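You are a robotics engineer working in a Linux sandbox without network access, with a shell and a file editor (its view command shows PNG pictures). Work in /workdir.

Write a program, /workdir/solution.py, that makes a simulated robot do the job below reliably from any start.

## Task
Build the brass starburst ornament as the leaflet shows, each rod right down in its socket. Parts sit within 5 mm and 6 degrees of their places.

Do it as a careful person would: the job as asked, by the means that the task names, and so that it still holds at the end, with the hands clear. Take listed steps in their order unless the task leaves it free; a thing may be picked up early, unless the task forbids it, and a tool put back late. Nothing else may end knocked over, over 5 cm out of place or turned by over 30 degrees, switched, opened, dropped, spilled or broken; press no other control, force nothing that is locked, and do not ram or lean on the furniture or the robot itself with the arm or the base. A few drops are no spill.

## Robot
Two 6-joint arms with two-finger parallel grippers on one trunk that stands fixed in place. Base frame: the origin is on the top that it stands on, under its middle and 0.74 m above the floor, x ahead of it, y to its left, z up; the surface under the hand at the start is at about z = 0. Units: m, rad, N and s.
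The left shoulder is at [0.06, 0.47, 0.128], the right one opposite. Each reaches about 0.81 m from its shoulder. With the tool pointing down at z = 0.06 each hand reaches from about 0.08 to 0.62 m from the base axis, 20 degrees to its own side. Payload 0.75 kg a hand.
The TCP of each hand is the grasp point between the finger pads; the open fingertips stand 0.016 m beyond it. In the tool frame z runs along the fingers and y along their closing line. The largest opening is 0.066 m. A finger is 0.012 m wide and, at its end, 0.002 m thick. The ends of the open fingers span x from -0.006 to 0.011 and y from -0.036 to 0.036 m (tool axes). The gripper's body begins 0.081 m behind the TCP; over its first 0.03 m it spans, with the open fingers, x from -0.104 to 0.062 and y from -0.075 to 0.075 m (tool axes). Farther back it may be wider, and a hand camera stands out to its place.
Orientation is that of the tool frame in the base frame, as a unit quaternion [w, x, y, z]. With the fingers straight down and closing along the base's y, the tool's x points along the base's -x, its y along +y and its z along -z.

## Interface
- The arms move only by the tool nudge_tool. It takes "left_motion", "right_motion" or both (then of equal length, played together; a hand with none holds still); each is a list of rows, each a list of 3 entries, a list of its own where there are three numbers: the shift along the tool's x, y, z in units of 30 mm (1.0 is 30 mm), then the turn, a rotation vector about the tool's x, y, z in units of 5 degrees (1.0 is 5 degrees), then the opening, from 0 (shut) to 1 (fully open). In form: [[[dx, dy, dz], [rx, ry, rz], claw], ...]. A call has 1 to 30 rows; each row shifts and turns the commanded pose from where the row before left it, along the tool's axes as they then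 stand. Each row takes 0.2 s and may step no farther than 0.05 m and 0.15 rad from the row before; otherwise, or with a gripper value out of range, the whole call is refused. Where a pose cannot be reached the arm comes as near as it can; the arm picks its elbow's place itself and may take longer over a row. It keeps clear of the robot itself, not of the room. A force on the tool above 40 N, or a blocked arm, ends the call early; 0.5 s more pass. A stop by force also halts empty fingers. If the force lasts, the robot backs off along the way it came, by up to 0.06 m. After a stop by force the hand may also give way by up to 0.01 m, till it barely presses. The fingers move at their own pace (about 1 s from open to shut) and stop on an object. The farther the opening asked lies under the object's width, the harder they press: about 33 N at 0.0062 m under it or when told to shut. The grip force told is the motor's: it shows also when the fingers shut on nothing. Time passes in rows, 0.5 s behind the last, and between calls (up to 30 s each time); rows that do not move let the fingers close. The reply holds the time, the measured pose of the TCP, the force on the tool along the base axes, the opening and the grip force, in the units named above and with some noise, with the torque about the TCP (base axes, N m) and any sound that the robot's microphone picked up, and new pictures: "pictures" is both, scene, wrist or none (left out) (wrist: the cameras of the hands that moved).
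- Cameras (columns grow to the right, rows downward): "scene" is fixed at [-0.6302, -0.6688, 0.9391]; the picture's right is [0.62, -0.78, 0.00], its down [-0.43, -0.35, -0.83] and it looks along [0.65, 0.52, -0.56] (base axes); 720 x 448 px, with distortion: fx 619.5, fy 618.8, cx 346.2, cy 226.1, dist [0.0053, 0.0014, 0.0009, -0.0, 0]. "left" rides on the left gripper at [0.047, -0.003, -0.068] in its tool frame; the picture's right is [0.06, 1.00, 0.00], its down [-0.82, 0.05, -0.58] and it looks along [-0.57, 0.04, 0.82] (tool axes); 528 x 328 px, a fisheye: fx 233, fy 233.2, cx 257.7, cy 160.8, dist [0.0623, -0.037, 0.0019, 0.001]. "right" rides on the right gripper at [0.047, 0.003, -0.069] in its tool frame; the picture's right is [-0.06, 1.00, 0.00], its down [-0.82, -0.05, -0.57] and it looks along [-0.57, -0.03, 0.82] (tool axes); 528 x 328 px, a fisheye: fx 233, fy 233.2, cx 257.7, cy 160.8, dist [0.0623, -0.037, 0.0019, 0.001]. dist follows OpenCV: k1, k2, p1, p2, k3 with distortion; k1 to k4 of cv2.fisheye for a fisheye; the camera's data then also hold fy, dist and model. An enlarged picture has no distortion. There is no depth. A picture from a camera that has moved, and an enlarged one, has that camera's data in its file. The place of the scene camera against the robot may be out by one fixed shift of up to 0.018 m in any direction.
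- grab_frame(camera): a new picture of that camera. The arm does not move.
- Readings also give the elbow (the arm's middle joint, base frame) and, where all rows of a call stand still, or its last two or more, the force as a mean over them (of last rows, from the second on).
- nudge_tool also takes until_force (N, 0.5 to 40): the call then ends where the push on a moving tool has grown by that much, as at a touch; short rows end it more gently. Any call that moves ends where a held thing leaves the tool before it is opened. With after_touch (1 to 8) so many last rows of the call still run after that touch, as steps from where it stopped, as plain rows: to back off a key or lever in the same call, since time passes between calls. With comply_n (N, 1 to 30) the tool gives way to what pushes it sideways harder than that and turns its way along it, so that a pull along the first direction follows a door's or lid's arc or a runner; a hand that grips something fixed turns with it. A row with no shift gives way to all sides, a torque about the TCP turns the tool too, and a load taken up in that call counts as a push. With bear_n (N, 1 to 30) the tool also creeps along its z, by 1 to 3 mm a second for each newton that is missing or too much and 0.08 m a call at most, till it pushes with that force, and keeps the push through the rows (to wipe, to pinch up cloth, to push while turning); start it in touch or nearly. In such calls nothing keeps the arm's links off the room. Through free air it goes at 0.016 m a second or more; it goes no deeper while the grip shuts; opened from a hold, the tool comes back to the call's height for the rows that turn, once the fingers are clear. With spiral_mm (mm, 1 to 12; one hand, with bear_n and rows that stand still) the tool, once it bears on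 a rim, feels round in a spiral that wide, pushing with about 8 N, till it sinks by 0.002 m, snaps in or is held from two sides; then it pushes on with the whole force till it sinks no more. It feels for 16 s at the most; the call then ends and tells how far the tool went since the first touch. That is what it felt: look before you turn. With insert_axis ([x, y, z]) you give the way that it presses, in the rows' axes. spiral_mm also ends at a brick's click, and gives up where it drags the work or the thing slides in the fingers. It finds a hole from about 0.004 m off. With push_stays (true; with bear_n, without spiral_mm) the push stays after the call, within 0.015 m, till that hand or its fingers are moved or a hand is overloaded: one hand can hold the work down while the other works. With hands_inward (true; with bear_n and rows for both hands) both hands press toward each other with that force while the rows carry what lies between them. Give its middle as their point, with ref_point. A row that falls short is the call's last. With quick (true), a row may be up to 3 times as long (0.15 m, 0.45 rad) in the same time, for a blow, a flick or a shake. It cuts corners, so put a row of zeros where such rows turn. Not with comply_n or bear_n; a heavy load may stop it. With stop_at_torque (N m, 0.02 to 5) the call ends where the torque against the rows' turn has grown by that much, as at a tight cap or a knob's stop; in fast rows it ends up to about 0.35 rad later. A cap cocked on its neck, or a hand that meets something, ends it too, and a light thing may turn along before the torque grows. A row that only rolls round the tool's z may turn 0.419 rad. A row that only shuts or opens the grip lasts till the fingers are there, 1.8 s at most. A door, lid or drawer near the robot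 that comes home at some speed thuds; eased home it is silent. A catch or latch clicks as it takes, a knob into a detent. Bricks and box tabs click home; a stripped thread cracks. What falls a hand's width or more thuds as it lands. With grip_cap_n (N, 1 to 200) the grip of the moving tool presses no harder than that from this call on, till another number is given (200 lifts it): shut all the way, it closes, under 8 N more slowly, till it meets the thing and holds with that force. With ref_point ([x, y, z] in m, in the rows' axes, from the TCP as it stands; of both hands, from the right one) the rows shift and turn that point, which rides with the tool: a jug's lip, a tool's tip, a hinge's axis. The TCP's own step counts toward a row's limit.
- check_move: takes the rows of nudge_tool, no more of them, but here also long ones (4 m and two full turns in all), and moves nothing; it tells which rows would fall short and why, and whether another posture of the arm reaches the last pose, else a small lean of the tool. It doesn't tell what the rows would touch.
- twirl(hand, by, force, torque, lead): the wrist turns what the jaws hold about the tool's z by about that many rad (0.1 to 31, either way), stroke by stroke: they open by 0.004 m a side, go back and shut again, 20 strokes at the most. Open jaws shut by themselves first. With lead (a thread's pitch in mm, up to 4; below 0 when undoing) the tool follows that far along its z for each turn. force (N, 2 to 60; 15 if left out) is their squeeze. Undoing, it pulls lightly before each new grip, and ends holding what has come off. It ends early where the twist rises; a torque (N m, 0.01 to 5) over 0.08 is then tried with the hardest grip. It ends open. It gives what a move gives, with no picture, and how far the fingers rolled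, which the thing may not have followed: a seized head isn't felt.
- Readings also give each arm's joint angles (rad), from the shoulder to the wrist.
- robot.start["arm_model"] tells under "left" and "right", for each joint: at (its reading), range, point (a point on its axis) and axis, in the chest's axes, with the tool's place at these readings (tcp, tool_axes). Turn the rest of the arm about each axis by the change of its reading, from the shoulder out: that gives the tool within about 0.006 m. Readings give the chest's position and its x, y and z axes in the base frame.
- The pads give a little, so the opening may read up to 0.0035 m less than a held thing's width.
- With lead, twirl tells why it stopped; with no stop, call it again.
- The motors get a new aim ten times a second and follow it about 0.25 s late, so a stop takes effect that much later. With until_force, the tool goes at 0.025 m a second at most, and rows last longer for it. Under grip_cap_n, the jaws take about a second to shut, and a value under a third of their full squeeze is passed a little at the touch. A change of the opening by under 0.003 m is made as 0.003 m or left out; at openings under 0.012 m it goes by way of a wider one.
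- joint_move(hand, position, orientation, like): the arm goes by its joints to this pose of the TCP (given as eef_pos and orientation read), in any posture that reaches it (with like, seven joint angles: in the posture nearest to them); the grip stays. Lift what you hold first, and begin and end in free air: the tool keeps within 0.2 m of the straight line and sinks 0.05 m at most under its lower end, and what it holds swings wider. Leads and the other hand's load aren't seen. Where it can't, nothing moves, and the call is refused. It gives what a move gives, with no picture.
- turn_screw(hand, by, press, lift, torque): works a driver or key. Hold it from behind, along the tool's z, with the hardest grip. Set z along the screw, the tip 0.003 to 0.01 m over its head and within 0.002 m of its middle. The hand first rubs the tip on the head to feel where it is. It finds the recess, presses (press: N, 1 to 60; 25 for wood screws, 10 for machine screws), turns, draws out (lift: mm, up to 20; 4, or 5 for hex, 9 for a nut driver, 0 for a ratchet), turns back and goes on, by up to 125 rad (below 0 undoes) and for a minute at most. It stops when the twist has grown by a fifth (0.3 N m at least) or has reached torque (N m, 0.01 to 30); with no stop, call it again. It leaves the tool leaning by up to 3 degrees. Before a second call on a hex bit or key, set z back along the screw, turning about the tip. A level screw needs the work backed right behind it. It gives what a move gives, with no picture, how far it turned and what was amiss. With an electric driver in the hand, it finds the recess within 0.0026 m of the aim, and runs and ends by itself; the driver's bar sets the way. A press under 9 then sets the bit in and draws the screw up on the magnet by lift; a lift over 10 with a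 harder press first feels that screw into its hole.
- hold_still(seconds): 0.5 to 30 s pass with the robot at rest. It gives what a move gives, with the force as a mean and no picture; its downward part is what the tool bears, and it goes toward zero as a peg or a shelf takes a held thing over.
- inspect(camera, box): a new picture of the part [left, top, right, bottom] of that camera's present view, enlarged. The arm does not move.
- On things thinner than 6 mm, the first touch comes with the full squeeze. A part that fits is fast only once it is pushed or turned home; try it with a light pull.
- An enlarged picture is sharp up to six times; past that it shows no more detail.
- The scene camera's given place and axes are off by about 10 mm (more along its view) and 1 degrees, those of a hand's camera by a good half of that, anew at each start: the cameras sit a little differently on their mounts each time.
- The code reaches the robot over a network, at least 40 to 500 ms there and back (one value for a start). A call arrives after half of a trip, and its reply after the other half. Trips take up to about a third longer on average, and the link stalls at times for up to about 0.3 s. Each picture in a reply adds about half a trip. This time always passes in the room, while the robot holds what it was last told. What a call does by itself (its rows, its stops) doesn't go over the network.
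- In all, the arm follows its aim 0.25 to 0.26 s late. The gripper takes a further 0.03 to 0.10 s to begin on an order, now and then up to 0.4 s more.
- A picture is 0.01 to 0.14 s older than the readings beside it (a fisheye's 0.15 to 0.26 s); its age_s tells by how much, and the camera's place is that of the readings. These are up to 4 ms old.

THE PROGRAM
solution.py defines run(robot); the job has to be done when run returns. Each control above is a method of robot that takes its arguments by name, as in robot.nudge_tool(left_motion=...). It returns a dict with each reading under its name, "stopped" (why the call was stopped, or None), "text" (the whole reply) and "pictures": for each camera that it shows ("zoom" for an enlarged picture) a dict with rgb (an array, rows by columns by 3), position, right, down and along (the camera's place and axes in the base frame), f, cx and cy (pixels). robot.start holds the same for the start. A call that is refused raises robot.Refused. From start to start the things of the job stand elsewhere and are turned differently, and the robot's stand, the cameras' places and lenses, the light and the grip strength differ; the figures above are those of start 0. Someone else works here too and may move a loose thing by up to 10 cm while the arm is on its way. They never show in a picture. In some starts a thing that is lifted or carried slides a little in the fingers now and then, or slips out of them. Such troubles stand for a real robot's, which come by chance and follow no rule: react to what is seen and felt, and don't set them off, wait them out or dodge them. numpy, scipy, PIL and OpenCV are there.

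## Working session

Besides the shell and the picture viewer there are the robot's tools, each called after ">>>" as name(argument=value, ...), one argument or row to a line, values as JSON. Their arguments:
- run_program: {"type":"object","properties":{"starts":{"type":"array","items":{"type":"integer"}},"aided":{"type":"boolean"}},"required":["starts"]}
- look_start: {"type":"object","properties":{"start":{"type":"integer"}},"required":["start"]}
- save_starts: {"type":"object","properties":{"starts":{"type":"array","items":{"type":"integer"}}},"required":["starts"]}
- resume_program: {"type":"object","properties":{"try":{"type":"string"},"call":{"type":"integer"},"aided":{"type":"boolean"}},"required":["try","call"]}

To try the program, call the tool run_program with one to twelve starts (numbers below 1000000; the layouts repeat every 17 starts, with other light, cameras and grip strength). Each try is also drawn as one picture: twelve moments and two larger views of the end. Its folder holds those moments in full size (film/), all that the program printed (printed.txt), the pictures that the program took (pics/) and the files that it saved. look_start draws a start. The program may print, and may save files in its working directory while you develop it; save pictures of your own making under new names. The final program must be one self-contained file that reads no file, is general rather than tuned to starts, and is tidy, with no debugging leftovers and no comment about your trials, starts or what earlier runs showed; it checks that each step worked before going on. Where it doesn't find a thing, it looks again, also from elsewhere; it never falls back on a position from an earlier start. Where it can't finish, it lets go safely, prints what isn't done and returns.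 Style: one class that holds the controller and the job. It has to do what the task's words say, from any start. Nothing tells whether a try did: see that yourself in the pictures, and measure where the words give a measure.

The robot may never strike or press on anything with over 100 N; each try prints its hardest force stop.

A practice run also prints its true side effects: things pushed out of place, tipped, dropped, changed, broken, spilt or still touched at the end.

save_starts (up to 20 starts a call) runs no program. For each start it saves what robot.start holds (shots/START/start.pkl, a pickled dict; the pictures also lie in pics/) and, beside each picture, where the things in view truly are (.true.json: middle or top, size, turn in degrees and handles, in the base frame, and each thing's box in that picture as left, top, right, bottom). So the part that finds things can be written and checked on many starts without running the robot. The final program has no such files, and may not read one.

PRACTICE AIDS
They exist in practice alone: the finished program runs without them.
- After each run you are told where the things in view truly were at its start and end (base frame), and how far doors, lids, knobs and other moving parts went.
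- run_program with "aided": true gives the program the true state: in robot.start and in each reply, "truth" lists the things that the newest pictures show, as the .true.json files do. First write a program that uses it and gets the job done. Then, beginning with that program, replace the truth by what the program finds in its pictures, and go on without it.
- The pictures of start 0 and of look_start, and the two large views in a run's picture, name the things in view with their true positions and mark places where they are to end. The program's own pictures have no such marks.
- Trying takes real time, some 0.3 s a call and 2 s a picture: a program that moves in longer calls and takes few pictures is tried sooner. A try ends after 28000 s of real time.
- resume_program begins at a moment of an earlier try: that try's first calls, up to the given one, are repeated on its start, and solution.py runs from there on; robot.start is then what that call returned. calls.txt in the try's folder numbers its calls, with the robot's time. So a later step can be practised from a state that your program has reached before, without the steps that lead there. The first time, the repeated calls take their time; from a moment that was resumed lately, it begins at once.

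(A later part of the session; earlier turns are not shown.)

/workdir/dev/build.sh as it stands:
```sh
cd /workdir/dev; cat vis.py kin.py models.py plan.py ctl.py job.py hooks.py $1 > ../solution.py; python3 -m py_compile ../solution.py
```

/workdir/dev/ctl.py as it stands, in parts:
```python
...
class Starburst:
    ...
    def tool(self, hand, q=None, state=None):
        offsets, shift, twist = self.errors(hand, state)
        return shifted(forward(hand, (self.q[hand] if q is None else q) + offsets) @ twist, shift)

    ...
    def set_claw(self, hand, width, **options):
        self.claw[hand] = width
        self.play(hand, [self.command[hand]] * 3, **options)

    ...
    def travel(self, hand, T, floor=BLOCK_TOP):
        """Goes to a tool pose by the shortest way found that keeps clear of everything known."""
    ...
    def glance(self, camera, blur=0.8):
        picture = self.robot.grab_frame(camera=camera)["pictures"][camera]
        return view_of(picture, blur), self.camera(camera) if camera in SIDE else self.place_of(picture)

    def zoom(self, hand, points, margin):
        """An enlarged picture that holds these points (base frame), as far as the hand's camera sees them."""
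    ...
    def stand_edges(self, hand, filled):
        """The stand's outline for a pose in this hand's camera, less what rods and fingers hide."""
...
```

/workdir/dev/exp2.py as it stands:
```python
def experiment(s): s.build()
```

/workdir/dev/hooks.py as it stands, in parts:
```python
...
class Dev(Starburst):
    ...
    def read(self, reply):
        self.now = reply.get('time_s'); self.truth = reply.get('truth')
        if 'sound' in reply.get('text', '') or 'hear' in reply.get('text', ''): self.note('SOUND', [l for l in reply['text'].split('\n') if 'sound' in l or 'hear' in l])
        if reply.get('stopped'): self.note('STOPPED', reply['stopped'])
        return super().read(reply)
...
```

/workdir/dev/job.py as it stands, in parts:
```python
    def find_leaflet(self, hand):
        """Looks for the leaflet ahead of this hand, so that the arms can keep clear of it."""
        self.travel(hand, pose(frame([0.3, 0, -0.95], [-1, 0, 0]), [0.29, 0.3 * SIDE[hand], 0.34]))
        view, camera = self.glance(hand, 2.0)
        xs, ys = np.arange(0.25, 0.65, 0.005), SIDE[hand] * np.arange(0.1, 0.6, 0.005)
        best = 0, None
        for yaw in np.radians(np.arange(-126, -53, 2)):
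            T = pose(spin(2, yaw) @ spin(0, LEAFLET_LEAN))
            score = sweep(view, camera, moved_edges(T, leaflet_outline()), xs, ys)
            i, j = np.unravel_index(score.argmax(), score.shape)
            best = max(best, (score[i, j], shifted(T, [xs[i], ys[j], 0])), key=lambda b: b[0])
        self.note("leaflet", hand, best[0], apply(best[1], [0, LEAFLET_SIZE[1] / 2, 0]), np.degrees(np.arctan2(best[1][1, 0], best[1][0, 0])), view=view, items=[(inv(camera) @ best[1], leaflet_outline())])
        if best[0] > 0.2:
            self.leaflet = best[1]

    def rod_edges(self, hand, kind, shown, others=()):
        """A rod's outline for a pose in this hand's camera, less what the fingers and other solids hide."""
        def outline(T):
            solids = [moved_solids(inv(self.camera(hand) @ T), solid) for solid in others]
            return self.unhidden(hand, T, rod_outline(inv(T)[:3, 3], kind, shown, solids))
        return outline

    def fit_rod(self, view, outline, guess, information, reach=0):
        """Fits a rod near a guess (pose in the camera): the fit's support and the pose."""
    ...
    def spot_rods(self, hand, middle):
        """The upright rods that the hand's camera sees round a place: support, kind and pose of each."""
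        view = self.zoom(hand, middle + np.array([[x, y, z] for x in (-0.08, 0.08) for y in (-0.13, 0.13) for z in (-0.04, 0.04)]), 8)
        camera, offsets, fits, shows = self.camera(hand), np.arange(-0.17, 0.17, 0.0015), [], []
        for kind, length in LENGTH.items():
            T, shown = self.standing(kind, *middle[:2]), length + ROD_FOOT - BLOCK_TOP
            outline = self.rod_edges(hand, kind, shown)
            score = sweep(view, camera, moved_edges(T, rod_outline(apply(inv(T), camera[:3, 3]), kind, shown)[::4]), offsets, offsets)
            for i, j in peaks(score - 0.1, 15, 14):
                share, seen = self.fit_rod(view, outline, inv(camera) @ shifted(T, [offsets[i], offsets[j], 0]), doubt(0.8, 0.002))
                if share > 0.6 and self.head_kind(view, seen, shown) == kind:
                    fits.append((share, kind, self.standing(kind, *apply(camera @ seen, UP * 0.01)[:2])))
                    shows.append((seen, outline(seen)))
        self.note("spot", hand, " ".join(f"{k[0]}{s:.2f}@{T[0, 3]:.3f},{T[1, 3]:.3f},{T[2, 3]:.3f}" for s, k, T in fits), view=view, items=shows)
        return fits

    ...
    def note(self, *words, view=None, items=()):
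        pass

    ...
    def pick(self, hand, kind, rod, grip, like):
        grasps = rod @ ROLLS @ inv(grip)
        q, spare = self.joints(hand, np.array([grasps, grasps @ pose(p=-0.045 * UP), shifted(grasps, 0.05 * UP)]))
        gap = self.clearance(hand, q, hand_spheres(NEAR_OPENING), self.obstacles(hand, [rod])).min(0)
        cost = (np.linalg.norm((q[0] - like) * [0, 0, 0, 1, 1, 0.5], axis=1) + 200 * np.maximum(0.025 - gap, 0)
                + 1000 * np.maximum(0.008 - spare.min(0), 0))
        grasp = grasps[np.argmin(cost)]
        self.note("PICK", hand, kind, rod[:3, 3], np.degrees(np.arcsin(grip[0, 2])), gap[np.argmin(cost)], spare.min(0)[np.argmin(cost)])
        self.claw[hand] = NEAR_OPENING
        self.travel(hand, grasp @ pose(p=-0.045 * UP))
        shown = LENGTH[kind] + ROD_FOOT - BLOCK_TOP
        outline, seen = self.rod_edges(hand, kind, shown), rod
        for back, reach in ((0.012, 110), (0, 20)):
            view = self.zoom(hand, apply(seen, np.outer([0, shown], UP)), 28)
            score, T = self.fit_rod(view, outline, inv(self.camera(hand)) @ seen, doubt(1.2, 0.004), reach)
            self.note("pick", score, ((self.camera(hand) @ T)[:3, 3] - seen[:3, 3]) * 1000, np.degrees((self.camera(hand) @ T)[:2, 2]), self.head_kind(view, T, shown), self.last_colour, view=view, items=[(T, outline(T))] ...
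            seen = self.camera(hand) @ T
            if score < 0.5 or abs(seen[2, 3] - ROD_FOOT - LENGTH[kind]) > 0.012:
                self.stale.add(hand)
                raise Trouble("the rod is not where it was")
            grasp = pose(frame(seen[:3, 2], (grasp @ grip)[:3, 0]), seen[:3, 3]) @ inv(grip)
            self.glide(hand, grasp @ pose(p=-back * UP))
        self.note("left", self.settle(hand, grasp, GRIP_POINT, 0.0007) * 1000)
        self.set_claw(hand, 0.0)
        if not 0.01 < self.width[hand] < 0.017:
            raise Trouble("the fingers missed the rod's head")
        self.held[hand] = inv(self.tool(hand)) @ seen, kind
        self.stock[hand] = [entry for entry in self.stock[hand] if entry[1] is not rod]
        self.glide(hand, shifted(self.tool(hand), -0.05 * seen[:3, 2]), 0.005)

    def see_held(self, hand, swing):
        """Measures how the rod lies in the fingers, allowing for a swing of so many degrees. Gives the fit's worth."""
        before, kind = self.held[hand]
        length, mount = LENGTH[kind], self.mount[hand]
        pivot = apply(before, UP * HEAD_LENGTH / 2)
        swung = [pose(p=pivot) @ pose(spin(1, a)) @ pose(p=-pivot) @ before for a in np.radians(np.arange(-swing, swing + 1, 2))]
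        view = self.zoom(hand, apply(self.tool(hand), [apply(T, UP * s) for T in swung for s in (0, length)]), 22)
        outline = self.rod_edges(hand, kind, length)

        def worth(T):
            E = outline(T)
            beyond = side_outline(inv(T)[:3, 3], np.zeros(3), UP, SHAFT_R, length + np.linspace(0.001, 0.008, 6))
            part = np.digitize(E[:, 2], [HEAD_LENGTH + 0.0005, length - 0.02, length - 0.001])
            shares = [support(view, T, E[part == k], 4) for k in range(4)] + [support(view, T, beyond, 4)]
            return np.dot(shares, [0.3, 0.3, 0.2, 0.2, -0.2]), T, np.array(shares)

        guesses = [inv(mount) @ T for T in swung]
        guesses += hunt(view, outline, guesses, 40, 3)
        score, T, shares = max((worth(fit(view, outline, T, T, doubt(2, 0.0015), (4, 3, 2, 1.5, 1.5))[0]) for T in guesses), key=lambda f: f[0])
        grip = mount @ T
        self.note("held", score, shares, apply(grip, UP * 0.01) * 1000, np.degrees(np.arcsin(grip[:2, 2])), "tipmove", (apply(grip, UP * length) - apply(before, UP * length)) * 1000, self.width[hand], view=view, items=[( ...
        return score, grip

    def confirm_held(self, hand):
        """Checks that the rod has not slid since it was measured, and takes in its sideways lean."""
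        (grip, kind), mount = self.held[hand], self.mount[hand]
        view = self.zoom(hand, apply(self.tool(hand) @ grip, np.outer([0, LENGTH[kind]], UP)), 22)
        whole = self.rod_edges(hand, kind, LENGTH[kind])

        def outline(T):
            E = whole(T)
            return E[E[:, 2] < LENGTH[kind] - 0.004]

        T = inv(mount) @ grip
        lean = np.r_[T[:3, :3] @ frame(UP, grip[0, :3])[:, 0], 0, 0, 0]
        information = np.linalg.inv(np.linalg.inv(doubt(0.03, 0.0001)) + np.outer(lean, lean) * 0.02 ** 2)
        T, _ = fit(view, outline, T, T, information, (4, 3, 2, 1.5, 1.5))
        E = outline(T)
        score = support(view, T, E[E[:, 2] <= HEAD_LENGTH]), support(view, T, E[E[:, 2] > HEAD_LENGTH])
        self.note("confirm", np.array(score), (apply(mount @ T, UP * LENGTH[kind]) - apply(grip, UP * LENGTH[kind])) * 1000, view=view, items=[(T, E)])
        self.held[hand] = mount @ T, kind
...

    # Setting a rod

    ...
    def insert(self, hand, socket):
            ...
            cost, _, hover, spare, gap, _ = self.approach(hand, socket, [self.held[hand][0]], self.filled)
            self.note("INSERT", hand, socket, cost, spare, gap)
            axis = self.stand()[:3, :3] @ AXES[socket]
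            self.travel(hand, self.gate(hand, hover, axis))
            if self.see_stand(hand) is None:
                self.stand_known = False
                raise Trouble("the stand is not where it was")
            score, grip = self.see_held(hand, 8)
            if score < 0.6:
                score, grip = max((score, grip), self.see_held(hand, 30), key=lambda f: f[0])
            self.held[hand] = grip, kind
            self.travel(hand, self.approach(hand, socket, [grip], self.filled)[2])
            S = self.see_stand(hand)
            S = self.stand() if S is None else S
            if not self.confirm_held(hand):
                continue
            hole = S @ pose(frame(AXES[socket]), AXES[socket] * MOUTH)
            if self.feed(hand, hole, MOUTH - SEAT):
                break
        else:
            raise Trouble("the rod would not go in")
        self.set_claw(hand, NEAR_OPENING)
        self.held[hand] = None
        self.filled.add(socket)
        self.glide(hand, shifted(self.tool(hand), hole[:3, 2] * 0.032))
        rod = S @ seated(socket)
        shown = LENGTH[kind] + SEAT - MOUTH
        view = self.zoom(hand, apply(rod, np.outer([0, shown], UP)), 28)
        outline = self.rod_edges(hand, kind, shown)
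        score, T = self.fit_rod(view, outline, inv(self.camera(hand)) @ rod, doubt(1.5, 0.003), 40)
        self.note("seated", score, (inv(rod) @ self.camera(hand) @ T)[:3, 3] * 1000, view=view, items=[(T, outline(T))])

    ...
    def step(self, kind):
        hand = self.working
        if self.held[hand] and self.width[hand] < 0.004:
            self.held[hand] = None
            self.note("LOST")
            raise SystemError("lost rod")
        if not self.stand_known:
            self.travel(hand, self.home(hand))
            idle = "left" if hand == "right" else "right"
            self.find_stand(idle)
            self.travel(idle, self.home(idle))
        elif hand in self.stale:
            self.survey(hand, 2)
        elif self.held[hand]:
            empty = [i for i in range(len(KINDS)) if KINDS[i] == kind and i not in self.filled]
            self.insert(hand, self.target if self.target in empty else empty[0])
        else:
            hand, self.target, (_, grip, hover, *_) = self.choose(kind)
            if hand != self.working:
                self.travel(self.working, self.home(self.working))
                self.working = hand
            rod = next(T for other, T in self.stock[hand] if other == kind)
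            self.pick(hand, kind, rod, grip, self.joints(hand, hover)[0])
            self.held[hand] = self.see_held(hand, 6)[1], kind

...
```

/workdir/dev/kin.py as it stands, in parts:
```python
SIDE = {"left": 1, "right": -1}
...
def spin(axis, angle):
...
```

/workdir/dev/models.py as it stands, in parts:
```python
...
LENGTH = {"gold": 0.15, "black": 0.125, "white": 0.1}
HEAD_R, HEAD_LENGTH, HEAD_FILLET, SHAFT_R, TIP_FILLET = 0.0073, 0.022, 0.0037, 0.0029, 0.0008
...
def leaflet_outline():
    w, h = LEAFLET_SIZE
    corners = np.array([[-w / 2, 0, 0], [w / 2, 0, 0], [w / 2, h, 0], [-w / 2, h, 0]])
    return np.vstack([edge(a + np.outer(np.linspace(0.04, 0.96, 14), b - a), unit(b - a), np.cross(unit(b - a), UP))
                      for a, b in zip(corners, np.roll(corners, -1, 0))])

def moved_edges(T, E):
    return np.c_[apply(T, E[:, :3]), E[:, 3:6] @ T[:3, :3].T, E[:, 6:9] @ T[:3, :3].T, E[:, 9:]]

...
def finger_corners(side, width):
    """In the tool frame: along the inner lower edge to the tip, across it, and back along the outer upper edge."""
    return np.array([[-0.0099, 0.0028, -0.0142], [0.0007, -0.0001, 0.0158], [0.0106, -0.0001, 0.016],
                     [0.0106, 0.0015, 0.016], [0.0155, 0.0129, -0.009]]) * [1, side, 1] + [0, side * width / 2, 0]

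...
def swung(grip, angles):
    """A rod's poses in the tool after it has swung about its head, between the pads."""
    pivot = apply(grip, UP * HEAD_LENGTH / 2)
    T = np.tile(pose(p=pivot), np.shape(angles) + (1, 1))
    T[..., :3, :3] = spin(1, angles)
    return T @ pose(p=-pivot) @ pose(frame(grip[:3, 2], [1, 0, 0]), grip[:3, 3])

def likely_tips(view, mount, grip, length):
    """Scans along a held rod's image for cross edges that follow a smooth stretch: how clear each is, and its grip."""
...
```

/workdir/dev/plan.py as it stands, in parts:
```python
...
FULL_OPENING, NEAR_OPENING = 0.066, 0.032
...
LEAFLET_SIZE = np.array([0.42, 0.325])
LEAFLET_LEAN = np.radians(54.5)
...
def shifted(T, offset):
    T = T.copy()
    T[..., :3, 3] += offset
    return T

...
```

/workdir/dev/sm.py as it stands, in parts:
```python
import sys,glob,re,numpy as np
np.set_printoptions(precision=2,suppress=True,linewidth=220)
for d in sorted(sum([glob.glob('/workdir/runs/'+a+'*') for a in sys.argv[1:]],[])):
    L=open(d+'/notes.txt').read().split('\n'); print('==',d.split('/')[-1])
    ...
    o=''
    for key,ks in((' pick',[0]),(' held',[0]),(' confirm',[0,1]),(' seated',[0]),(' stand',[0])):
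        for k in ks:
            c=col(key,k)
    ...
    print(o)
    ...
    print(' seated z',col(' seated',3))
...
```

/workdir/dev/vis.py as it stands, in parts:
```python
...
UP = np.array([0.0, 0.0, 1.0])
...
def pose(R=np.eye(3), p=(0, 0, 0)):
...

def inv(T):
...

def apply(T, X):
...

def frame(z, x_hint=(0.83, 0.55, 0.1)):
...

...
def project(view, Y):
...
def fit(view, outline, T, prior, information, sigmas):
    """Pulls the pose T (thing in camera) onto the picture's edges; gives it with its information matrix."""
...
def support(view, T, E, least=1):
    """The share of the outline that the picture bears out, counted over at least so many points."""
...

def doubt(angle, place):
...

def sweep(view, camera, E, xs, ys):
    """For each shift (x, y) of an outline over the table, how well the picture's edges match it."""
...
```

View /workdir/dev/v.png

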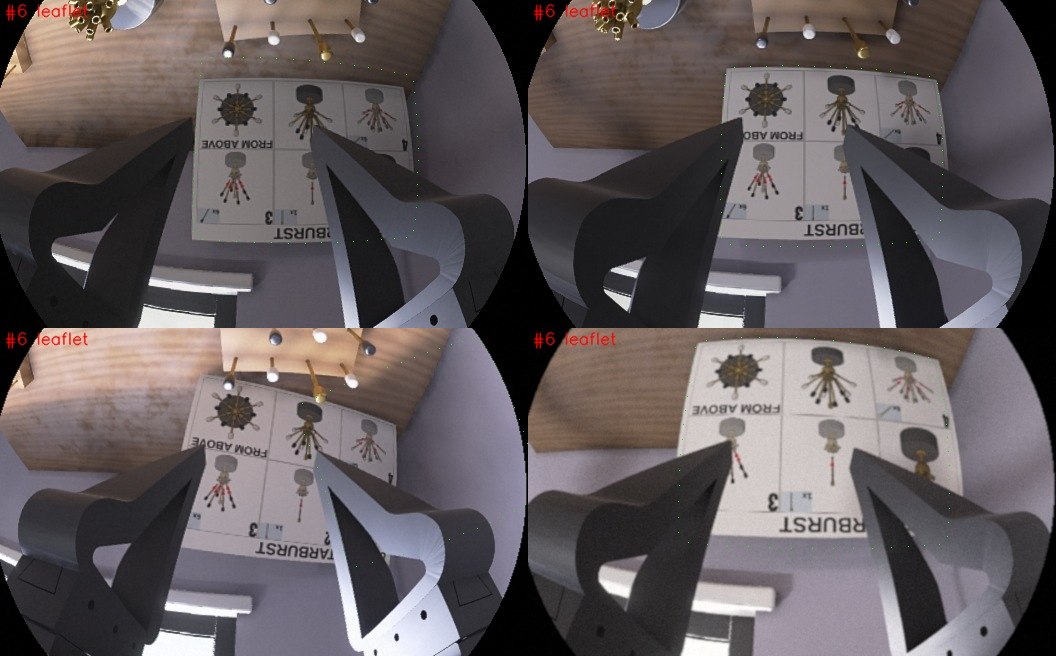

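```bash
cd /workdir/dev; python3 - <<'EOF'
s=open('job.py').read()
def rep(a,b,new):
    global s
    i=s.index(a); j=s.index(b,i); s=s[:i]+new+s[j:]
rep('    def find_leaflet','    def rod_edges','''    def open_view(self, hand, blur):
        """A whole picture of the hand's camera with the edges of the open fingers and of the lens's rim taken out."""
        view, camera = self.glance(hand, blur)
        tips = project(view, apply(inv(self.mount[hand]), [finger_corners(s, self.width[hand])[1] for s in (1, -1)]))
        x, y = np.meshgrid(*map(np.arange, view["size"]))
        below = y - tips[:, 1].min() + 8
        free = (below < 0) | (abs(x - tips[:, 0].mean()) < 0.35 * np.ptp(tips[:, 0]) + 0.2 * below)
        free &= np.hypot(x - view["cx"], y - view["cy"]) < 0.93 * view["cx"]
        view["gx"][~free] = view["gy"][~free] = 0
        return view, camera

    def find_leaflet(self, hand):
        """Looks for the leaflet ahead of this hand, so that the arms can keep clear of it."""
        self.claw[hand], views = FULL_OPENING, []
        for pitch, x in ((0.35, 0.27), (0.75, 0.27)):
            self.travel(hand, pose(frame([np.sin(pitch), 0, -np.cos(pitch)], [-1, 0, 0]), [x, 0.3 * SIDE[hand], 0.35]))
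            views.append(self.open_view(hand, 2.0))
        xs, ys = np.arange(0.25, 0.65, 0.005), SIDE[hand] * np.arange(0.1, 0.6, 0.005)
        best = 0, None
        for yaw in np.radians(np.arange(-126, -53, 2)):
            T = pose(spin(2, yaw) @ spin(0, LEAFLET_LEAN))
            score = sum(sweep(view, camera, moved_edges(T, leaflet_outline()), xs, ys) for view, camera in views)
            i, j = np.unravel_index(score.argmax(), score.shape)
            best = max(best, (score[i, j], shifted(T, [xs[i], ys[j], 0])), key=lambda b: b[0])
        for view, camera in views:
            self.note("leaflet", hand, best[0], apply(best[1], [0, LEAFLET_SIZE[1] / 2, 0]), np.degrees(np.arctan2(best[1][1, 0], best[1][0, 0])), view=view, items=[(inv(camera) @ best[1], leaflet_outline())])
        if best[0] > 0.2:
            self.leaflet = best[1]

''')
s=s.replace('if share > 0.6 and self.head_kind','if share > 0.66 and self.head_kind')
s=s.replace('((0.012, 110), (0, 20))','((0.012, 170), (0, 20))').replace('np.outer([0, shown], UP)), 28)\n            score, T = self.fit_rod(view, outline, inv(self.camera(hand)) @ seen','np.outer([0, shown], UP)), 42 if back else 28)\n            score, T = self.fit_rod(view, outline, inv(self.camera(hand)) @ seen')
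rep('    def see_held','    # Setting a rod','''    def see_held(self, hand, swing):
        """Measures how the rod lies in the fingers, allowing for a swing of so many degrees: the fit's worth, the grip."""
        (before, kind), mount = self.held[hand], self.mount[hand]
        length = LENGTH[kind]
        extremes = swung(before, np.radians([-swing, 0, swing]))
        view = self.zoom(hand, apply(self.tool(hand), [apply(T, UP * s) for T in extremes for s in (0, length)]), 22)
        whole = self.rod_edges(hand, kind, length)

        def upper(T, share=0.6):
            E = whole(T)
            return E[E[:, 2] <= max(share * length, HEAD_LENGTH)]

        _, T = self.fit_rod(view, upper, inv(mount) @ before, doubt(2, 0.002), 60 if swing > 10 else 0)
        fits = [(0, inv(mount) @ before, 0)]
        for clearness, grip in likely_tips(view, mount, mount @ T, length):
            T, _ = fit(view, whole, inv(mount) @ grip, inv(mount) @ grip, doubt(1, 0.0015), (3, 2, 1.5, 1.5, 1.5))
            fits.append((support(view, T, upper(T, 0)) + 0.4 * min(clearness / 3, 1), T, clearness))
        fits.sort(key=lambda f: -f[0])
        score, T, clearness = fits[0]
        grip = mount @ T
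        self.note("held", score, clearness, apply(grip, UP * 0.011) * 1000, np.degrees(np.arcsin(grip[:2, 2])), "tipmove", (apply(grip, UP * length) - apply(before, UP * length)) * 1000, self.width[hand], view=view, items=[(T, whole(T))])
        return score, grip

    def confirm_held(self, hand):
        """Checks that the rod has not slid since it was measured, and takes in its sideways lean."""
        (grip, kind), mount = self.held[hand], self.mount[hand]
        view = self.zoom(hand, apply(self.tool(hand) @ grip, np.outer([0, LENGTH[kind]], UP)), 22)
        whole = self.rod_edges(hand, kind, LENGTH[kind])

        def outline(T):
            E = whole(T)
            return E[E[:, 2] < LENGTH[kind] - 0.004]

        T = inv(mount) @ grip
        lean = np.r_[T[:3, :3] @ frame(UP, grip[0, :3])[:, 0], 0, 0, 0]
        information = np.linalg.inv(np.linalg.inv(doubt(0.03, 0.0001)) + np.outer(lean, lean) * 0.02 ** 2)
        T, _ = fit(view, outline, T, T, information, (4, 3, 2, 1.5, 1.5))
        E = outline(T)
        score = support(view, T, E[E[:, 2] <= HEAD_LENGTH])
        tips = [(round(float(c), 1), round(float(np.degrees(np.arcsin(g[0, 2]) - np.arcsin(grip[0, 2]))), 2)) for c, g in likely_tips(view, mount, mount @ T, LENGTH[kind])]
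        self.note("confirm", score, tips, (apply(mount @ T, UP * LENGTH[kind]) - apply(grip, UP * LENGTH[kind])) * 1000, view=view, items=[(T, E)])
        self.held[hand] = mount @ T, kind
        return score > 0.3 and any(abs(d) < 0.4 for _, d in tips)

''')
s=s.replace("if score < 0.6:\n                score, grip","if score < 0.9:\n                score, grip")
s=s.replace('''        self.set_claw(hand, NEAR_OPENING)
        self.held[hand] = None
''','''        grip = self.held[hand][0]
        view = self.zoom(hand, apply(self.tool(hand) @ grip, np.outer([0, LENGTH[kind]], UP)), 22)
        self.note("entry", [(round(float(c), 1), round(float(np.degrees(np.arcsin(g[0, 2]) - np.arcsin(grip[0, 2]))), 2)) for c, g in likely_tips(view, self.mount[hand], grip, LENGTH[kind] - 0.0215)], view=view, items=[(inv(self.camera(hand)) @ S, self.stand_edges(hand, self.filled)(inv(self.camera(hand)) @ S))])
        self.set_claw(hand, NEAR_OPENING)
        self.held[hand] = None
''')
s=s.replace('''            self.note("LOST")
''','''            self.note("LOST", view=self.glance("scene")[0])
''')
open('job.py','w').write(s)
EOF
sed -i "s/(' confirm',\[0,1\])/(' confirm',[0])/" sm.py; sh build.sh exp2.py
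```

```text
(no output)
```

>>> run_program(
  starts=[1,5,7,10,12,14,15,16],
)

```text
start 1: the program ran to its end; ended at 748 s after 521 calls; force stops 0; side effects: sb white is still touched; picture: runs/012_start1/film.png
truly, at the start (base frame, m): starburst stand middle [0.227, 0.057, 0.076], turned -147.0 degrees; long gold-tipped rod middle [0.394, 0.351, 0.083], turned -99.0 degrees; black-tipped rod middle [0.343, 0.415, 0.071], turned -99.0 degrees; black-tipped rod middle [0.326, 0.305, 0.071], turned -99.0 degrees; black-tipped rod middle [0.377, 0.24, 0.071], turned -99.0 degrees; black-tipped rod middle [0.314, -0.282, 0.071], turned -105.0 degrees; black-tipped rod middle [0.387, -0.244, 0.071], turned -105.0 degrees; black-tipped rod middle [0.357, -0.352, 0.071], turned -105.0 degrees; short white-tipped rod middle [0.335, 0.36, 0.058], turned -99.0 degrees; short white-tipped rod middle [0.403, 0.406, 0.058], turned -99.0 degrees; short white-tipped rod middle [0.385, 0.295, 0.058], turned -99.0 degrees; short white-tipped rod middle [0.329, -0.228, 0.058], turned -105.0 degrees; short white-tipped rod middle [0.285, -0.39, 0.058], turned -105.0 degrees; short white-tipped rod middle [0.372, -0.298, 0.058], turned -105.0 degrees; oak rod block middle [0.36, 0.328, 0.02], turned -99.0 degrees; oak rod block middle [0.336, -0.317, 0.02], turned -105.0 degrees
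truly, at the end (base frame, m): starburst stand middle [0.227, 0.057, 0.076], turned -147.0 degrees; long gold-tipped rod middle [0.23, 0.059, 0.204], turned -133.0 degrees; black-tipped rod middle [0.191, 0.075, 0.182], turned -154.0 degrees; black-tipped rod middle [0.261, 0.079, 0.182], turned -138.0 degrees; black-tipped rod middle [0.225, 0.097, 0.182], turned -123.0 degrees; black-tipped rod middle [0.263, 0.038, 0.182], turned -110.0 degrees; black-tipped rod middle [0.23, 0.017, 0.182], turned -60.0 degrees; black-tipped rod middle [0.194, 0.035, 0.182], turned -63.0 degrees; short white-tipped rod middle [0.286, 0.06, 0.149], turned -78.0 degrees; short white-tipped rod middle [0.262, 0.207, 0.203], turned -165.0 degrees; short white-tipped rod middle [0.385, 0.296, 0.058], turned -99.0 degrees; short white-tipped rod middle [0.168, 0.054, 0.149], turned 20.0 degrees; short white-tipped rod middle [0.26, 0.008, 0.149], turned -109.0 degrees; short white-tipped rod middle [0.2, 0.004, 0.149], turned -37.0 degrees; oak rod block middle [0.36, 0.328, 0.02], turned -99.0 degrees; oak rod block middle [0.335, -0.317, 0.02], turned -105.0 degrees
): the arm was blocked (upper arm on something outside); the commanded pose is now the measured one

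real 684 cpu 57

start 5: the program ran to its end; ended at 59 s after 26 calls; force stops 0; side effects: none; picture: runs/012_start5/film.png
truly, at the start (base frame, m): starburst stand middle [0.267, -0.055, 0.076], turned 58.0 degrees; long gold-tipped rod middle [0.369, 0.312, 0.083], turned -95.0 degrees; black-tipped rod middle [0.315, 0.373, 0.071], turned -95.0 degrees; black-tipped rod middle [0.304, 0.262, 0.071], turned -95.0 degrees; black-tipped rod middle [0.359, 0.2, 0.071], turned -95.0 degrees; black-tipped rod middle [0.286, -0.364, 0.071], turned -90.0 degrees; black-tipped rod middle [0.346, -0.308, 0.071], turned -90.0 degrees; black-tipped rod middle [0.347, -0.42, 0.071], turned -90.0 degrees; short white-tipped rod middle [0.309, 0.318, 0.058], turned -95.0 degrees; short white-tipped rod middle [0.374, 0.368, 0.058], turned -95.0 degrees; short white-tipped rod middle [0.364, 0.256, 0.058], turned -95.0 degrees; short white-tipped rod middle [0.286, -0.308, 0.058], turned -90.0 degrees; short white-tipped rod middle [0.287, -0.476, 0.058], turned -90.0 degrees; short white-tipped rod middle [0.346, -0.364, 0.058], turned -90.0 degrees; oak rod block middle [0.337, 0.287, 0.02], turned -95.0 degrees; oak rod block middle [0.316, -0.392, 0.02], turned -90.0 degrees
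truly, at the end (base frame, m): starburst stand middle [0.267, -0.055, 0.076], turned 58.0 degrees; long gold-tipped rod middle [0.369, 0.312, 0.083], turned -95.0 degrees; black-tipped rod middle [0.315, 0.373, 0.071], turned -95.0 degrees; black-tipped rod middle [0.304, 0.262, 0.071], turned -95.0 degrees; black-tipped rod middle [0.359, 0.2, 0.071], turned -95.0 degrees; black-tipped rod middle [0.286, -0.364, 0.071], turned -90.0 degrees; black-tipped rod middle [0.346, -0.308, 0.071], turned -90.0 degrees; black-tipped rod middle [0.347, -0.42, 0.071], turned -90.0 degrees; short white-tipped rod middle [0.309, 0.318, 0.058], turned -95.0 degrees; short white-tipped rod middle [0.374, 0.368, 0.058], turned -95.0 degrees; short white-tipped rod middle [0.364, 0.256, 0.058], turned -95.0 degrees; short white-tipped rod middle [0.286, -0.308, 0.058], turned -90.0 degrees; short white-tipped rod middle [0.287, -0.476, 0.058], turned -90.0 degrees; short white-tipped rod middle [0.346, -0.364, 0.058], turned -90.0 degrees; oak rod block middle [0.316, -0.392, 0.02], turned -90.0 degrees; oak rod block middle [0.337, 0.287, 0.02], turned -95.0 degrees
): the arm was blocked (upper arm on something outside); the commanded pose is now the measured one

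real 45 cpu 2

start 7: the program ran to its end; ended at 311 s after 121 calls; force stops 0; side effects: none; picture: runs/012_start7/film.png
truly, at the start (base frame, m): starburst stand middle [0.163, -0.003, 0.076], turned -44.0 degrees; long gold-tipped rod middle [0.348, 0.365, 0.083], turned -93.0 degrees; black-tipped rod middle [0.291, 0.424, 0.071], turned -93.0 degrees; black-tipped rod middle [0.285, 0.312, 0.071], turned -93.0 degrees; black-tipped rod middle [0.342, 0.253, 0.071], turned -93.0 degrees; black-tipped rod middle [0.248, -0.278, 0.071], turned -91.0 degrees; black-tipped rod middle [0.309, -0.223, 0.071], turned -91.0 degrees; black-tipped rod middle [0.308, -0.335, 0.071], turned -91.0 degrees; short white-tipped rod middle [0.288, 0.368, 0.058], turned -93.0 degrees; short white-tipped rod middle [0.351, 0.42, 0.058], turned -93.0 degrees; short white-tipped rod middle [0.345, 0.309, 0.058], turned -93.0 degrees; short white-tipped rod middle [0.249, -0.222, 0.058], turned -91.0 degrees; short white-tipped rod middle [0.247, -0.39, 0.058], turned -91.0 degrees; short white-tipped rod middle [0.308, -0.279, 0.058], turned -91.0 degrees; oak rod block middle [0.278, -0.306, 0.02], turned -91.0 degrees; oak rod block middle [0.316, 0.338, 0.02], turned -93.0 degrees
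truly, at the end (base frame, m): starburst stand middle [0.163, -0.003, 0.076], turned -44.0 degrees; long gold-tipped rod middle [0.163, -0.002, 0.204], turned -151.0 degrees; black-tipped rod middle [0.291, 0.424, 0.071], turned -93.0 degrees; black-tipped rod middle [0.201, 0.008, 0.182], turned -123.0 degrees; black-tipped rod middle [0.205, 0.137, 0.006], turned -171.0 degrees; black-tipped rod middle [0.248, -0.278, 0.071], turned -91.0 degrees; black-tipped rod middle [0.309, -0.223, 0.071], turned -91.0 degrees; black-tipped rod middle [0.308, -0.335, 0.071], turned -91.0 degrees; short white-tipped rod middle [0.288, 0.368, 0.058], turned -93.0 degrees; short white-tipped rod middle [0.351, 0.42, 0.058], turned -93.0 degrees; short white-tipped rod middle [0.345, 0.309, 0.058], turned -93.0 degrees; short white-tipped rod middle [0.249, -0.222, 0.058], turned -91.0 degrees; short white-tipped rod middle [0.247, -0.39, 0.058], turned -91.0 degrees; short white-tipped rod middle [0.308, -0.279, 0.058], turned -91.0 degrees; oak rod block middle [0.278, -0.306, 0.02], turned -91.0 degrees; oak rod block middle [0.316, 0.338, 0.02], turned -93.0 degrees
^^
  File "solution.py", line 1153, in step
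    raise SystemError("lost rod")
SystemError: lost rod

real 241 cpu 27

start 10: the program ran to its end; ended at 583 s after 397 calls; force stops 0; side effects: sb white is still touched; picture: runs/012_start10/film.png
truly, at the start (base frame, m): starburst stand middle [0.257, 0.084, 0.076], turned 76.0 degrees; long gold-tipped rod middle [0.396, 0.367, 0.083], turned -88.0 degrees; black-tipped rod middle [0.334, 0.421, 0.071], turned -88.0 degrees; black-tipped rod middle [0.338, 0.309, 0.071], turned -88.0 degrees; black-tipped rod middle [0.4, 0.255, 0.071], turned -88.0 degrees; black-tipped rod middle [0.32, -0.29, 0.071], turned -102.0 degrees; black-tipped rod middle [0.39, -0.248, 0.071], turned -102.0 degrees; black-tipped rod middle [0.367, -0.357, 0.071], turned -102.0 degrees; short white-tipped rod middle [0.336, 0.365, 0.058], turned -88.0 degrees; short white-tipped rod middle [0.394, 0.423, 0.058], turned -88.0 degrees; short white-tipped rod middle [0.398, 0.311, 0.058], turned -88.0 degrees; short white-tipped rod middle [0.332, -0.235, 0.058], turned -102.0 degrees; short white-tipped rod middle [0.297, -0.4, 0.058], turned -102.0 degrees; short white-tipped rod middle [0.379, -0.302, 0.058], turned -102.0 degrees; oak rod block middle [0.367, 0.338, 0.02], turned -88.0 degrees; starburst leaflet middle [0.57, 0.399, 0.133], turned -85.0 degrees
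truly, at the end (base frame, m): starburst stand middle [0.256, 0.084, 0.076], turned 76.0 degrees; long gold-tipped rod middle [0.257, 0.084, 0.204], turned -146.0 degrees; black-tipped rod middle [0.266, 0.124, 0.182], turned -145.0 degrees; black-tipped rod middle [0.228, 0.113, 0.182], turned -133.0 degrees; black-tipped rod middle [0.295, 0.095, 0.182], turned -88.0 degrees; black-tipped rod middle [0.285, 0.056, 0.182], turned -97.0 degrees; black-tipped rod middle [0.247, 0.046, 0.182], turned -71.0 degrees; black-tipped rod middle [0.218, 0.074, 0.182], turned -43.0 degrees; short white-tipped rod middle [0.336, 0.365, 0.058], turned -88.0 degrees; short white-tipped rod middle [0.394, 0.423, 0.058], turned -88.0 degrees; short white-tipped rod middle [0.398, 0.311, 0.058], turned -88.0 degrees; short white-tipped rod middle [0.303, -0.04, 0.162], turned 6.0 degrees; short white-tipped rod middle [0.379, -0.302, 0.058], turned -102.0 degrees; oak rod block middle [0.367, 0.338, 0.02], turned -88.0 degrees; oak rod block middle [0.344, -0.324, 0.02], turned -102.0 degrees; starburst leaflet middle [0.57, 0.399, 0.133], turned -85.0 degrees
6, in travel
    raise Trouble("a pose is out of reach")
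<run_path>.Trouble: a pose is out of reach

real 551 cpu 44

start 12: the program ran to its end; ended at 704 s after 511 calls; force stops 0; side effects: none; picture: runs/012_start12/film.png
truly, at the start (base frame, m): starburst stand middle [0.279, 0.096, 0.076], turned -98.0 degrees; long gold-tipped rod middle [0.317, 0.355, 0.083], turned -96.0 degrees; black-tipped rod middle [0.263, 0.417, 0.071], turned -96.0 degrees; black-tipped rod middle [0.251, 0.305, 0.071], turned -96.0 degrees; black-tipped rod middle [0.305, 0.243, 0.071], turned -96.0 degrees; black-tipped rod middle [0.29, -0.278, 0.071], turned -96.0 degrees; black-tipped rod middle [0.355, -0.228, 0.071], turned -96.0 degrees; black-tipped rod middle [0.344, -0.34, 0.071], turned -96.0 degrees; short white-tipped rod middle [0.257, 0.361, 0.058], turned -96.0 degrees; short white-tipped rod middle [0.323, 0.41, 0.058], turned -96.0 degrees; short white-tipped rod middle [0.311, 0.299, 0.058], turned -96.0 degrees; short white-tipped rod middle [0.295, -0.222, 0.058], turned -96.0 degrees; short white-tipped rod middle [0.278, -0.389, 0.058], turned -96.0 degrees; short white-tipped rod middle [0.349, -0.284, 0.058], turned -96.0 degrees; oak rod block middle [0.284, 0.33, 0.02], turned -96.0 degrees; oak rod block middle [0.317, -0.309, 0.02], turned -96.0 degrees
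truly, at the end (base frame, m): starburst stand middle [0.279, 0.096, 0.076], turned -98.0 degrees; long gold-tipped rod middle [0.28, 0.095, 0.204], turned -150.0 degrees; black-tipped rod middle [0.317, 0.111, 0.182], turned -116.0 degrees; black-tipped rod middle [0.248, 0.122, 0.182], turned -122.0 degrees; black-tipped rod middle [0.285, 0.136, 0.182], turned -119.0 degrees; black-tipped rod middle [0.273, 0.056, 0.182], turned -119.0 degrees; black-tipped rod middle [0.242, 0.082, 0.182], turned -62.0 degrees; black-tipped rod middle [0.311, 0.072, 0.182], turned -75.0 degrees; short white-tipped rod middle [0.257, 0.151, 0.149], turned -116.0 degrees; short white-tipped rod middle [0.338, 0.087, 0.149], turned -75.0 degrees; short white-tipped rod middle [0.316, 0.143, 0.149], turned -55.0 degrees; short white-tipped rod middle [0.302, 0.041, 0.149], turned -119.0 degrees; short white-tipped rod middle [0.221, 0.105, 0.149], turned 5.0 degrees; short white-tipped rod middle [0.243, 0.049, 0.149], turned 28.0 degrees; oak rod block middle [0.284, 0.33, 0.02], turned -96.0 degrees; oak rod block middle [0.317, -0.309, 0.02], turned -96.0 degrees
real 666 cpu 53

start 14: the program ran to its end; ended at 714 s after 516 calls; force stops 0; side effects: none; picture: runs/012_start14/film.png
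truly, at the start (base frame, m): starburst stand middle [0.268, -0.011, 0.076], turned -111.0 degrees; long gold-tipped rod middle [0.323, 0.361, 0.083], turned -95.0 degrees; black-tipped rod middle [0.268, 0.422, 0.071], turned -95.0 degrees; black-tipped rod middle [0.258, 0.31, 0.071], turned -95.0 degrees; black-tipped rod middle [0.313, 0.249, 0.071], turned -95.0 degrees; black-tipped rod middle [0.284, -0.285, 0.071], turned -86.0 degrees; black-tipped rod middle [0.34, -0.225, 0.071], turned -86.0 degrees; black-tipped rod middle [0.348, -0.337, 0.071], turned -86.0 degrees; short white-tipped rod middle [0.263, 0.366, 0.058], turned -95.0 degrees; short white-tipped rod middle [0.328, 0.416, 0.058], turned -95.0 degrees; short white-tipped rod middle [0.318, 0.305, 0.058], turned -95.0 degrees; short white-tipped rod middle [0.28, -0.229, 0.058], turned -86.0 degrees; short white-tipped rod middle [0.292, -0.397, 0.058], turned -86.0 degrees; short white-tipped rod middle [0.344, -0.281, 0.058], turned -86.0 degrees; oak rod block middle [0.316, -0.311, 0.02], turned -86.0 degrees; oak rod block middle [0.291, 0.335, 0.02], turned -95.0 degrees
truly, at the end (base frame, m): starburst stand middle [0.268, -0.011, 0.076], turned -111.0 degrees; long gold-tipped rod middle [0.268, -0.013, 0.204], turned -131.0 degrees; black-tipped rod middle [0.243, 0.021, 0.182], turned -132.0 degrees; black-tipped rod middle [0.283, 0.027, 0.182], turned -135.0 degrees; black-tipped rod middle [0.308, -0.005, 0.182], turned -74.0 degrees; black-tipped rod middle [0.293, -0.042, 0.182], turned -51.0 degrees; black-tipped rod middle [0.254, -0.048, 0.182], turned -58.0 degrees; black-tipped rod middle [0.228, -0.017, 0.182], turned -62.0 degrees; short white-tipped rod middle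 [0.213, 0.012, 0.149], turned 174.0 degrees; short white-tipped rod middle [0.259, 0.048, 0.149], turned -124.0 degrees; short white-tipped rod middle [0.314, 0.026, 0.149], turned -53.0 degrees; short white-tipped rod middle [0.221, -0.048, 0.149], turned -41.0 degrees; short white-tipped rod middle [0.323, -0.032, 0.149], turned -99.0 degrees; short white-tipped rod middle [0.277, -0.069, 0.149], turned -129.0 degrees; oak rod block middle [0.291, 0.335, 0.02], turned -95.0 degrees; oak rod block middle [0.315, -0.311, 0.02], turned -86.0 degrees
real 664 cpu 54

start 15: the program ran to its end; ended at 66 s after 26 calls; force stops 0; side effects: none; picture: runs/012_start15/film.png
truly, at the start (base frame, m): starburst stand middle [0.302, 0.04, 0.076], turned 140.0 degrees; long gold-tipped rod middle [0.385, 0.321, 0.083], turned -91.0 degrees; black-tipped rod middle [0.326, 0.378, 0.071], turned -91.0 degrees; black-tipped rod middle [0.323, 0.266, 0.071], turned -91.0 degrees; black-tipped rod middle [0.382, 0.209, 0.071], turned -91.0 degrees; black-tipped rod middle [0.336, -0.348, 0.071], turned -96.0 degrees; black-tipped rod middle [0.401, -0.298, 0.071], turned -96.0 degrees; black-tipped rod middle [0.389, -0.41, 0.071], turned -96.0 degrees; short white-tipped rod middle [0.325, 0.322, 0.058], turned -91.0 degrees; short white-tipped rod middle [0.386, 0.377, 0.058], turned -91.0 degrees; short white-tipped rod middle [0.383, 0.265, 0.058], turned -91.0 degrees; short white-tipped rod middle [0.342, -0.292, 0.058], turned -96.0 degrees; short white-tipped rod middle [0.324, -0.459, 0.058], turned -96.0 degrees; short white-tipped rod middle [0.395, -0.354, 0.058], turned -96.0 degrees; oak rod block middle [0.354, 0.294, 0.02], turned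 -91.0 degrees; oak rod block middle [0.363, -0.379, 0.02], turned -96.0 degrees
truly, at the end (base frame, m): starburst stand middle [0.302, 0.04, 0.076], turned 140.0 degrees; long gold-tipped rod middle [0.385, 0.321, 0.083], turned -91.0 degrees; black-tipped rod middle [0.326, 0.378, 0.071], turned -91.0 degrees; black-tipped rod middle [0.323, 0.266, 0.071], turned -91.0 degrees; black-tipped rod middle [0.382, 0.209, 0.071], turned -91.0 degrees; black-tipped rod middle [0.336, -0.348, 0.071], turned -96.0 degrees; black-tipped rod middle [0.401, -0.298, 0.071], turned -96.0 degrees; short white-tipped rod middle [0.325, 0.322, 0.058], turned -91.0 degrees; short white-tipped rod middle [0.386, 0.377, 0.058], turned -91.0 degrees; short white-tipped rod middle [0.383, 0.265, 0.058], turned -91.0 degrees; short white-tipped rod middle [0.342, -0.292, 0.058], turned -96.0 degrees; short white-tipped rod middle [0.324, -0.459, 0.058], turned -96.0 degrees; short white-tipped rod middle [0.395, -0.354, 0.058], turned -96.0 degrees; oak rod block middle [0.363, -0.379, 0.02], turned -96.0 degrees; oak rod block middle [0.354, 0.294, 0.02], turned -91.0 degrees; starburst leaflet middle [0.592, 0.321, 0.133], turned -79.0 degrees
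): the arm was blocked (upper arm on something outside); the commanded pose is now the measured one

real 47 cpu 2

start 16: the program ran to its end; ended at 359 s after 204 calls; force stops 0; side effects: sb black is still touched; picture: runs/012_start16/film.png
truly, at the start (base frame, m): starburst stand middle [0.295, 0.102, 0.076], turned 170.0 degrees; long gold-tipped rod middle [0.331, 0.364, 0.083], turned -82.0 degrees; black-tipped rod middle [0.264, 0.412, 0.071], turned -82.0 degrees; black-tipped rod middle [0.279, 0.301, 0.071], turned -82.0 degrees; black-tipped rod middle [0.346, 0.253, 0.071], turned -82.0 degrees; black-tipped rod middle [0.237, -0.286, 0.071], turned -93.0 degrees; black-tipped rod middle [0.3, -0.233, 0.071], turned -93.0 degrees; black-tipped rod middle [0.294, -0.345, 0.071], turned -93.0 degrees; short white-tipped rod middle [0.272, 0.356, 0.058], turned -82.0 degrees; short white-tipped rod middle [0.324, 0.42, 0.058], turned -82.0 degrees; short white-tipped rod middle [0.338, 0.309, 0.058], turned -82.0 degrees; short white-tipped rod middle [0.24, -0.23, 0.058], turned -93.0 degrees; short white-tipped rod middle [0.231, -0.398, 0.058], turned -93.0 degrees; short white-tipped rod middle [0.297, -0.289, 0.058], turned -93.0 degrees; oak rod block middle [0.305, 0.332, 0.02], turned -82.0 degrees; oak rod block middle [0.266, -0.315, 0.02], turned -93.0 degrees
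truly, at the end (base frame, m): starburst stand middle [0.295, 0.102, 0.076], turned 170.0 degrees; long gold-tipped rod middle [0.293, 0.102, 0.204], turned -123.0 degrees; black-tipped rod middle [0.335, 0.096, 0.182], turned -107.0 degrees; black-tipped rod middle [0.321, 0.133, 0.182], turned -74.0 degrees; black-tipped rod middle [0.282, 0.14, 0.182], turned -100.0 degrees; black-tipped rod middle [0.237, -0.286, 0.071], turned -93.0 degrees; black-tipped rod middle [0.3, -0.233, 0.071], turned -93.0 degrees; black-tipped rod middle [0.22, 0.042, 0.247], turned 22.0 degrees; short white-tipped rod middle [0.272, 0.356, 0.058], turned -82.0 degrees; short white-tipped rod middle [0.324, 0.42, 0.058], turned -82.0 degrees; short white-tipped rod middle [0.338, 0.309, 0.058], turned -82.0 degrees; short white-tipped rod middle [0.24, -0.23, 0.058], turned -93.0 degrees; short white-tipped rod middle [0.231, -0.398, 0.058], turned -93.0 degrees; short white-tipped rod middle [0.297, -0.289, 0.058], turned -93.0 degrees; oak rod block middle [0.305, 0.332, 0.02], turned -82.0 degrees; starburst leaflet middle [0.543, 0.406, 0.133], turned -89.0 degrees
6, in travel
    raise Trouble("a pose is out of reach")
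<run_path>.Trouble: a pose is out of reach

real 334 cpu 33
```

```bash
cd /workdir; python3 dev/sm.py 012 | cut -c1-200
```

```text
== 012_start1
 pick n24 min0.66 med0.87; held n33 min0.00 med1.18; confirm n16 min0.26 med0.78; seated n11 min0.68 med0.82; stand n41 min0.67 med0.76;
 feed end [-22.6, -22.3, -22.1, -21.7, -5.9, -22.0, -2.2, -2.9, -2.6, -21.9, -21.5, -21.6, -22.2, -21.8, -22.1] force [2, 4, 5, 2, 3, 5, 2, 1, 0, 1, 4, 0, 6, 2, 3]
 seated z [0.33, -0.13, -0.36, -0.26, 0.14, -0.02, -0.27, -0.14, -0.84, -1.03, -0.3]
  64 #6 leaflet left 0.7 [0.58 0.37 0.13] -82.0
  64 #7 leaflet left 0.7 [0.58 0.37 0.13] -82.0
  81  stock left ['white', 'white', 'black', 'white', 'gold', 'black', 'black']
  155  stock right ['white', 'white', 'white', 'black', 'black', 'black']
  375  TROUBLE a pose is out of reach
  742  STOPPED stopped in row 5 (left hand): the arm was blocked (upper arm on something outside); the commanded pose is now the measured one
  742  TROUBLE the arm was stopped on its way: stopped in row 5 (left hand): the arm was blocked (upper arm on something outside); the commanded pose is now the measured on
  744  STOPPED stopped in row 3 (left hand): the arm was blocked (upper arm on something outside); the commanded pose is now the measured one
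  744  TROUBLE the arm was stopped on its way: stopped in row 3 (left hand): the arm was blocked (upper arm on something outside); the commanded pose is now the measured on
  746  STOPPED stopped in row 4 (left hand): the arm was blocked (upper arm on something outside); the commanded pose is now the measured one
  746  TROUBLE the arm was stopped on its way: stopped in row 4 (left hand): the arm was blocked (upper arm on something outside); the commanded pose is now the measured on
  748  STOPPED stopped in row 4 (left hand): the arm was blocked (upper arm on something outside); the commanded pose is now the measured one
  748  TROUBLE the arm was stopped on its way: stopped in row 4 (left hand): the arm was blocked (upper arm on something outside); the commanded pose is now the measured on
== 012_start10
 pick n16 min0.74 med0.90; held n26 min0.76 med1.17; confirm n12 min0.54 med0.78; seated n7 min0.70 med0.76; stand n37 min0.68 med0.74;
 feed end [-22.2, -22.0, -21.8, -22.2, -22.1, -21.1, -2.8, -0.2, -22.2, -9.0, 0.3] force [2, 3, 2, 3, 3, 1, 1, 5, 5, 4, 8]
 seated z [0.3, -1.71, -0.42, 0.05, -0.95, -1.26, -1.5]
  70 #6 leaflet left 0.57 [0.56 0.4  0.13] -88.0
  70 #7 leaflet left 0.57 [0.56 0.4  0.13] -88.0
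  88  stock left ['white', 'white', 'black', 'gold', 'black', 'white', 'black']
  160  stock right ['black', 'white', 'white', 'white', 'black', 'black']
  567  TROUBLE a pose is out of reach
  573  TROUBLE a pose is out of reach
  576  TROUBLE a pose is out of reach
  579  TROUBLE a pose is out of reach
  582  TROUBLE a pose is out of reach
== 012_start12
 pick n26 min0.82 med0.88; held n28 min0.93 med1.15; confirm n15 min0.58 med0.80; seated n13 min0.65 med0.76; stand n38 min0.25 med0.73;
 feed end [-22.1, -22.3, -21.1, -22.1, -22.2, -22.4, -21.2, -22.3, -21.1, -21.0, -1.7, -22.9, -21.9, -21.2] force [2, 3, 8, 9, 4, 4, 2, 1, 10, 5, 10, 6, 14, 5]
 seated z [-1.13, 0.12, -2.1, -1.17, -0.05, -0.63, -0.97, -1.44, -2.55, -3.66, -0.72, -2.14, -2.63]
  66 #6 leaflet left 0.69 [0.53 0.38 0.13] -88.0
  66 #7 leaflet left 0.69 [0.53 0.38 0.13] -88.0
  88  stock left ['black', 'white', 'white', 'white', 'black', 'black', 'gold']
  142  stock right ['black', 'black', 'white', 'black', 'white', 'white']
== 012_start14
 pick n26 min0.66 med0.89; held n30 min0.59 med1.19; confirm n15 min0.52 med0.82; seated n13 min0.71 med0.81; stand n38 min0.68 med0.76;
 feed end [-22.6, -22.1, 0.1, -21.8, -22.1, -22.2, -22.4, -22.1, -22.1, -21.3, -21.5, -21.8, -20.3, -21.7] force [2, 4, 6, 3, 4, 4, 4, 3, 4, 9, 6, 9, 6, 2]
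 seated z [-1.01, -0.55, -1.61, -1.51, -2.13, -1.31, -0.39, -1.12, -2.45, -1.57, -1.54, -1.51, -2.09]
  70 #6 leaflet left 0.57 [0.51 0.38 0.13] -92.0
  70 #7 leaflet left 0.57 [0.51 0.38 0.13] -92.0
  92  stock left ['white', 'white', 'white', 'black', 'gold', 'black', 'black']
  154  stock right ['black', 'white', 'white', 'white', 'black', 'black']
== 012_start15
 stand n4 min0.75 med0.78;
 feed end [] force []
 seated z []
  66  STOPPED stopped in row 5 (left hand): the arm was blocked (upper arm on something outside); the commanded pose is now the measured one
      self.find_leaflet(hand)
    File "solution.py", line 834, in find_leaflet
== 012_start16
 pick n10 min0.72 med0.85; held n18 min0.00 med1.12; confirm n5 min0.75 med0.82; seated n4 min0.72 med0.81; stand n23 min0.70 med0.77;
 feed end [-21.9, -22.1, -22.1, -21.7] force [4, 4, 4, 3]
 seated z [-0.59, -0.92, -0.46, -1.29]
  62 #6 leaflet left 0.61 [0.52 0.41 0.13] -92.0
  62 #7 leaflet left 0.61 [0.52 0.41 0.13] -92.0
  80  stock left ['white', 'white', 'white', 'black', 'gold', 'black', 'black']
  140  stock right ['white', 'white', 'black', 'black', 'black', 'white']
  329  TROUBLE a pose is out of reach
  339  TROUBLE a pose is out of reach
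  349  TROUBLE a pose is out of reach
  357  TROUBLE a pose is out of reach
  359  TROUBLE a pose is out of reach
== 012_start5
 stand n4 min0.76 med0.78;
 feed end [] force []
 seated z []
  59  STOPPED stopped in row 3 (left hand): the arm was blocked (upper arm on something outside); the commanded pose is now the measured one
      self.find_leaflet(hand)
    File "solution.py", line 834, in find_leaflet
== 012_start7
 pick n6 min0.85 med0.88; held n5 min1.11 med1.18; confirm n2 min0.80 med0.83; seated n2 min0.78 med0.79; stand n12 min0.72 med0.78;
 feed end [-22.1, -21.6] force [3, 3]
 seated z [0.11, 0.25]
  66 #6 leaflet left 0.5 [0.52 0.39 0.13] -100.0
  66 #7 leaflet left 0.5 [0.52 0.39 0.13] -100.0
  92  stock left ['white', 'white', 'black', 'gold', 'black', 'black', 'white']
  173  stock right ['black', 'white', 'black', 'black', 'white', 'white']
  310  SOUND ['heard: thud']
  310  STOPPED stopped in row 13 (left hand): the held thing left the tool; the commanded pose is now the measured one
  310  TROUBLE the arm was stopped on its way: stopped in row 13 (left hand): the held thing left the tool; the commanded pose is now the measured one
  310 #37 LOST
      raise SystemError("lost rod")
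  SystemError: lost rod
```

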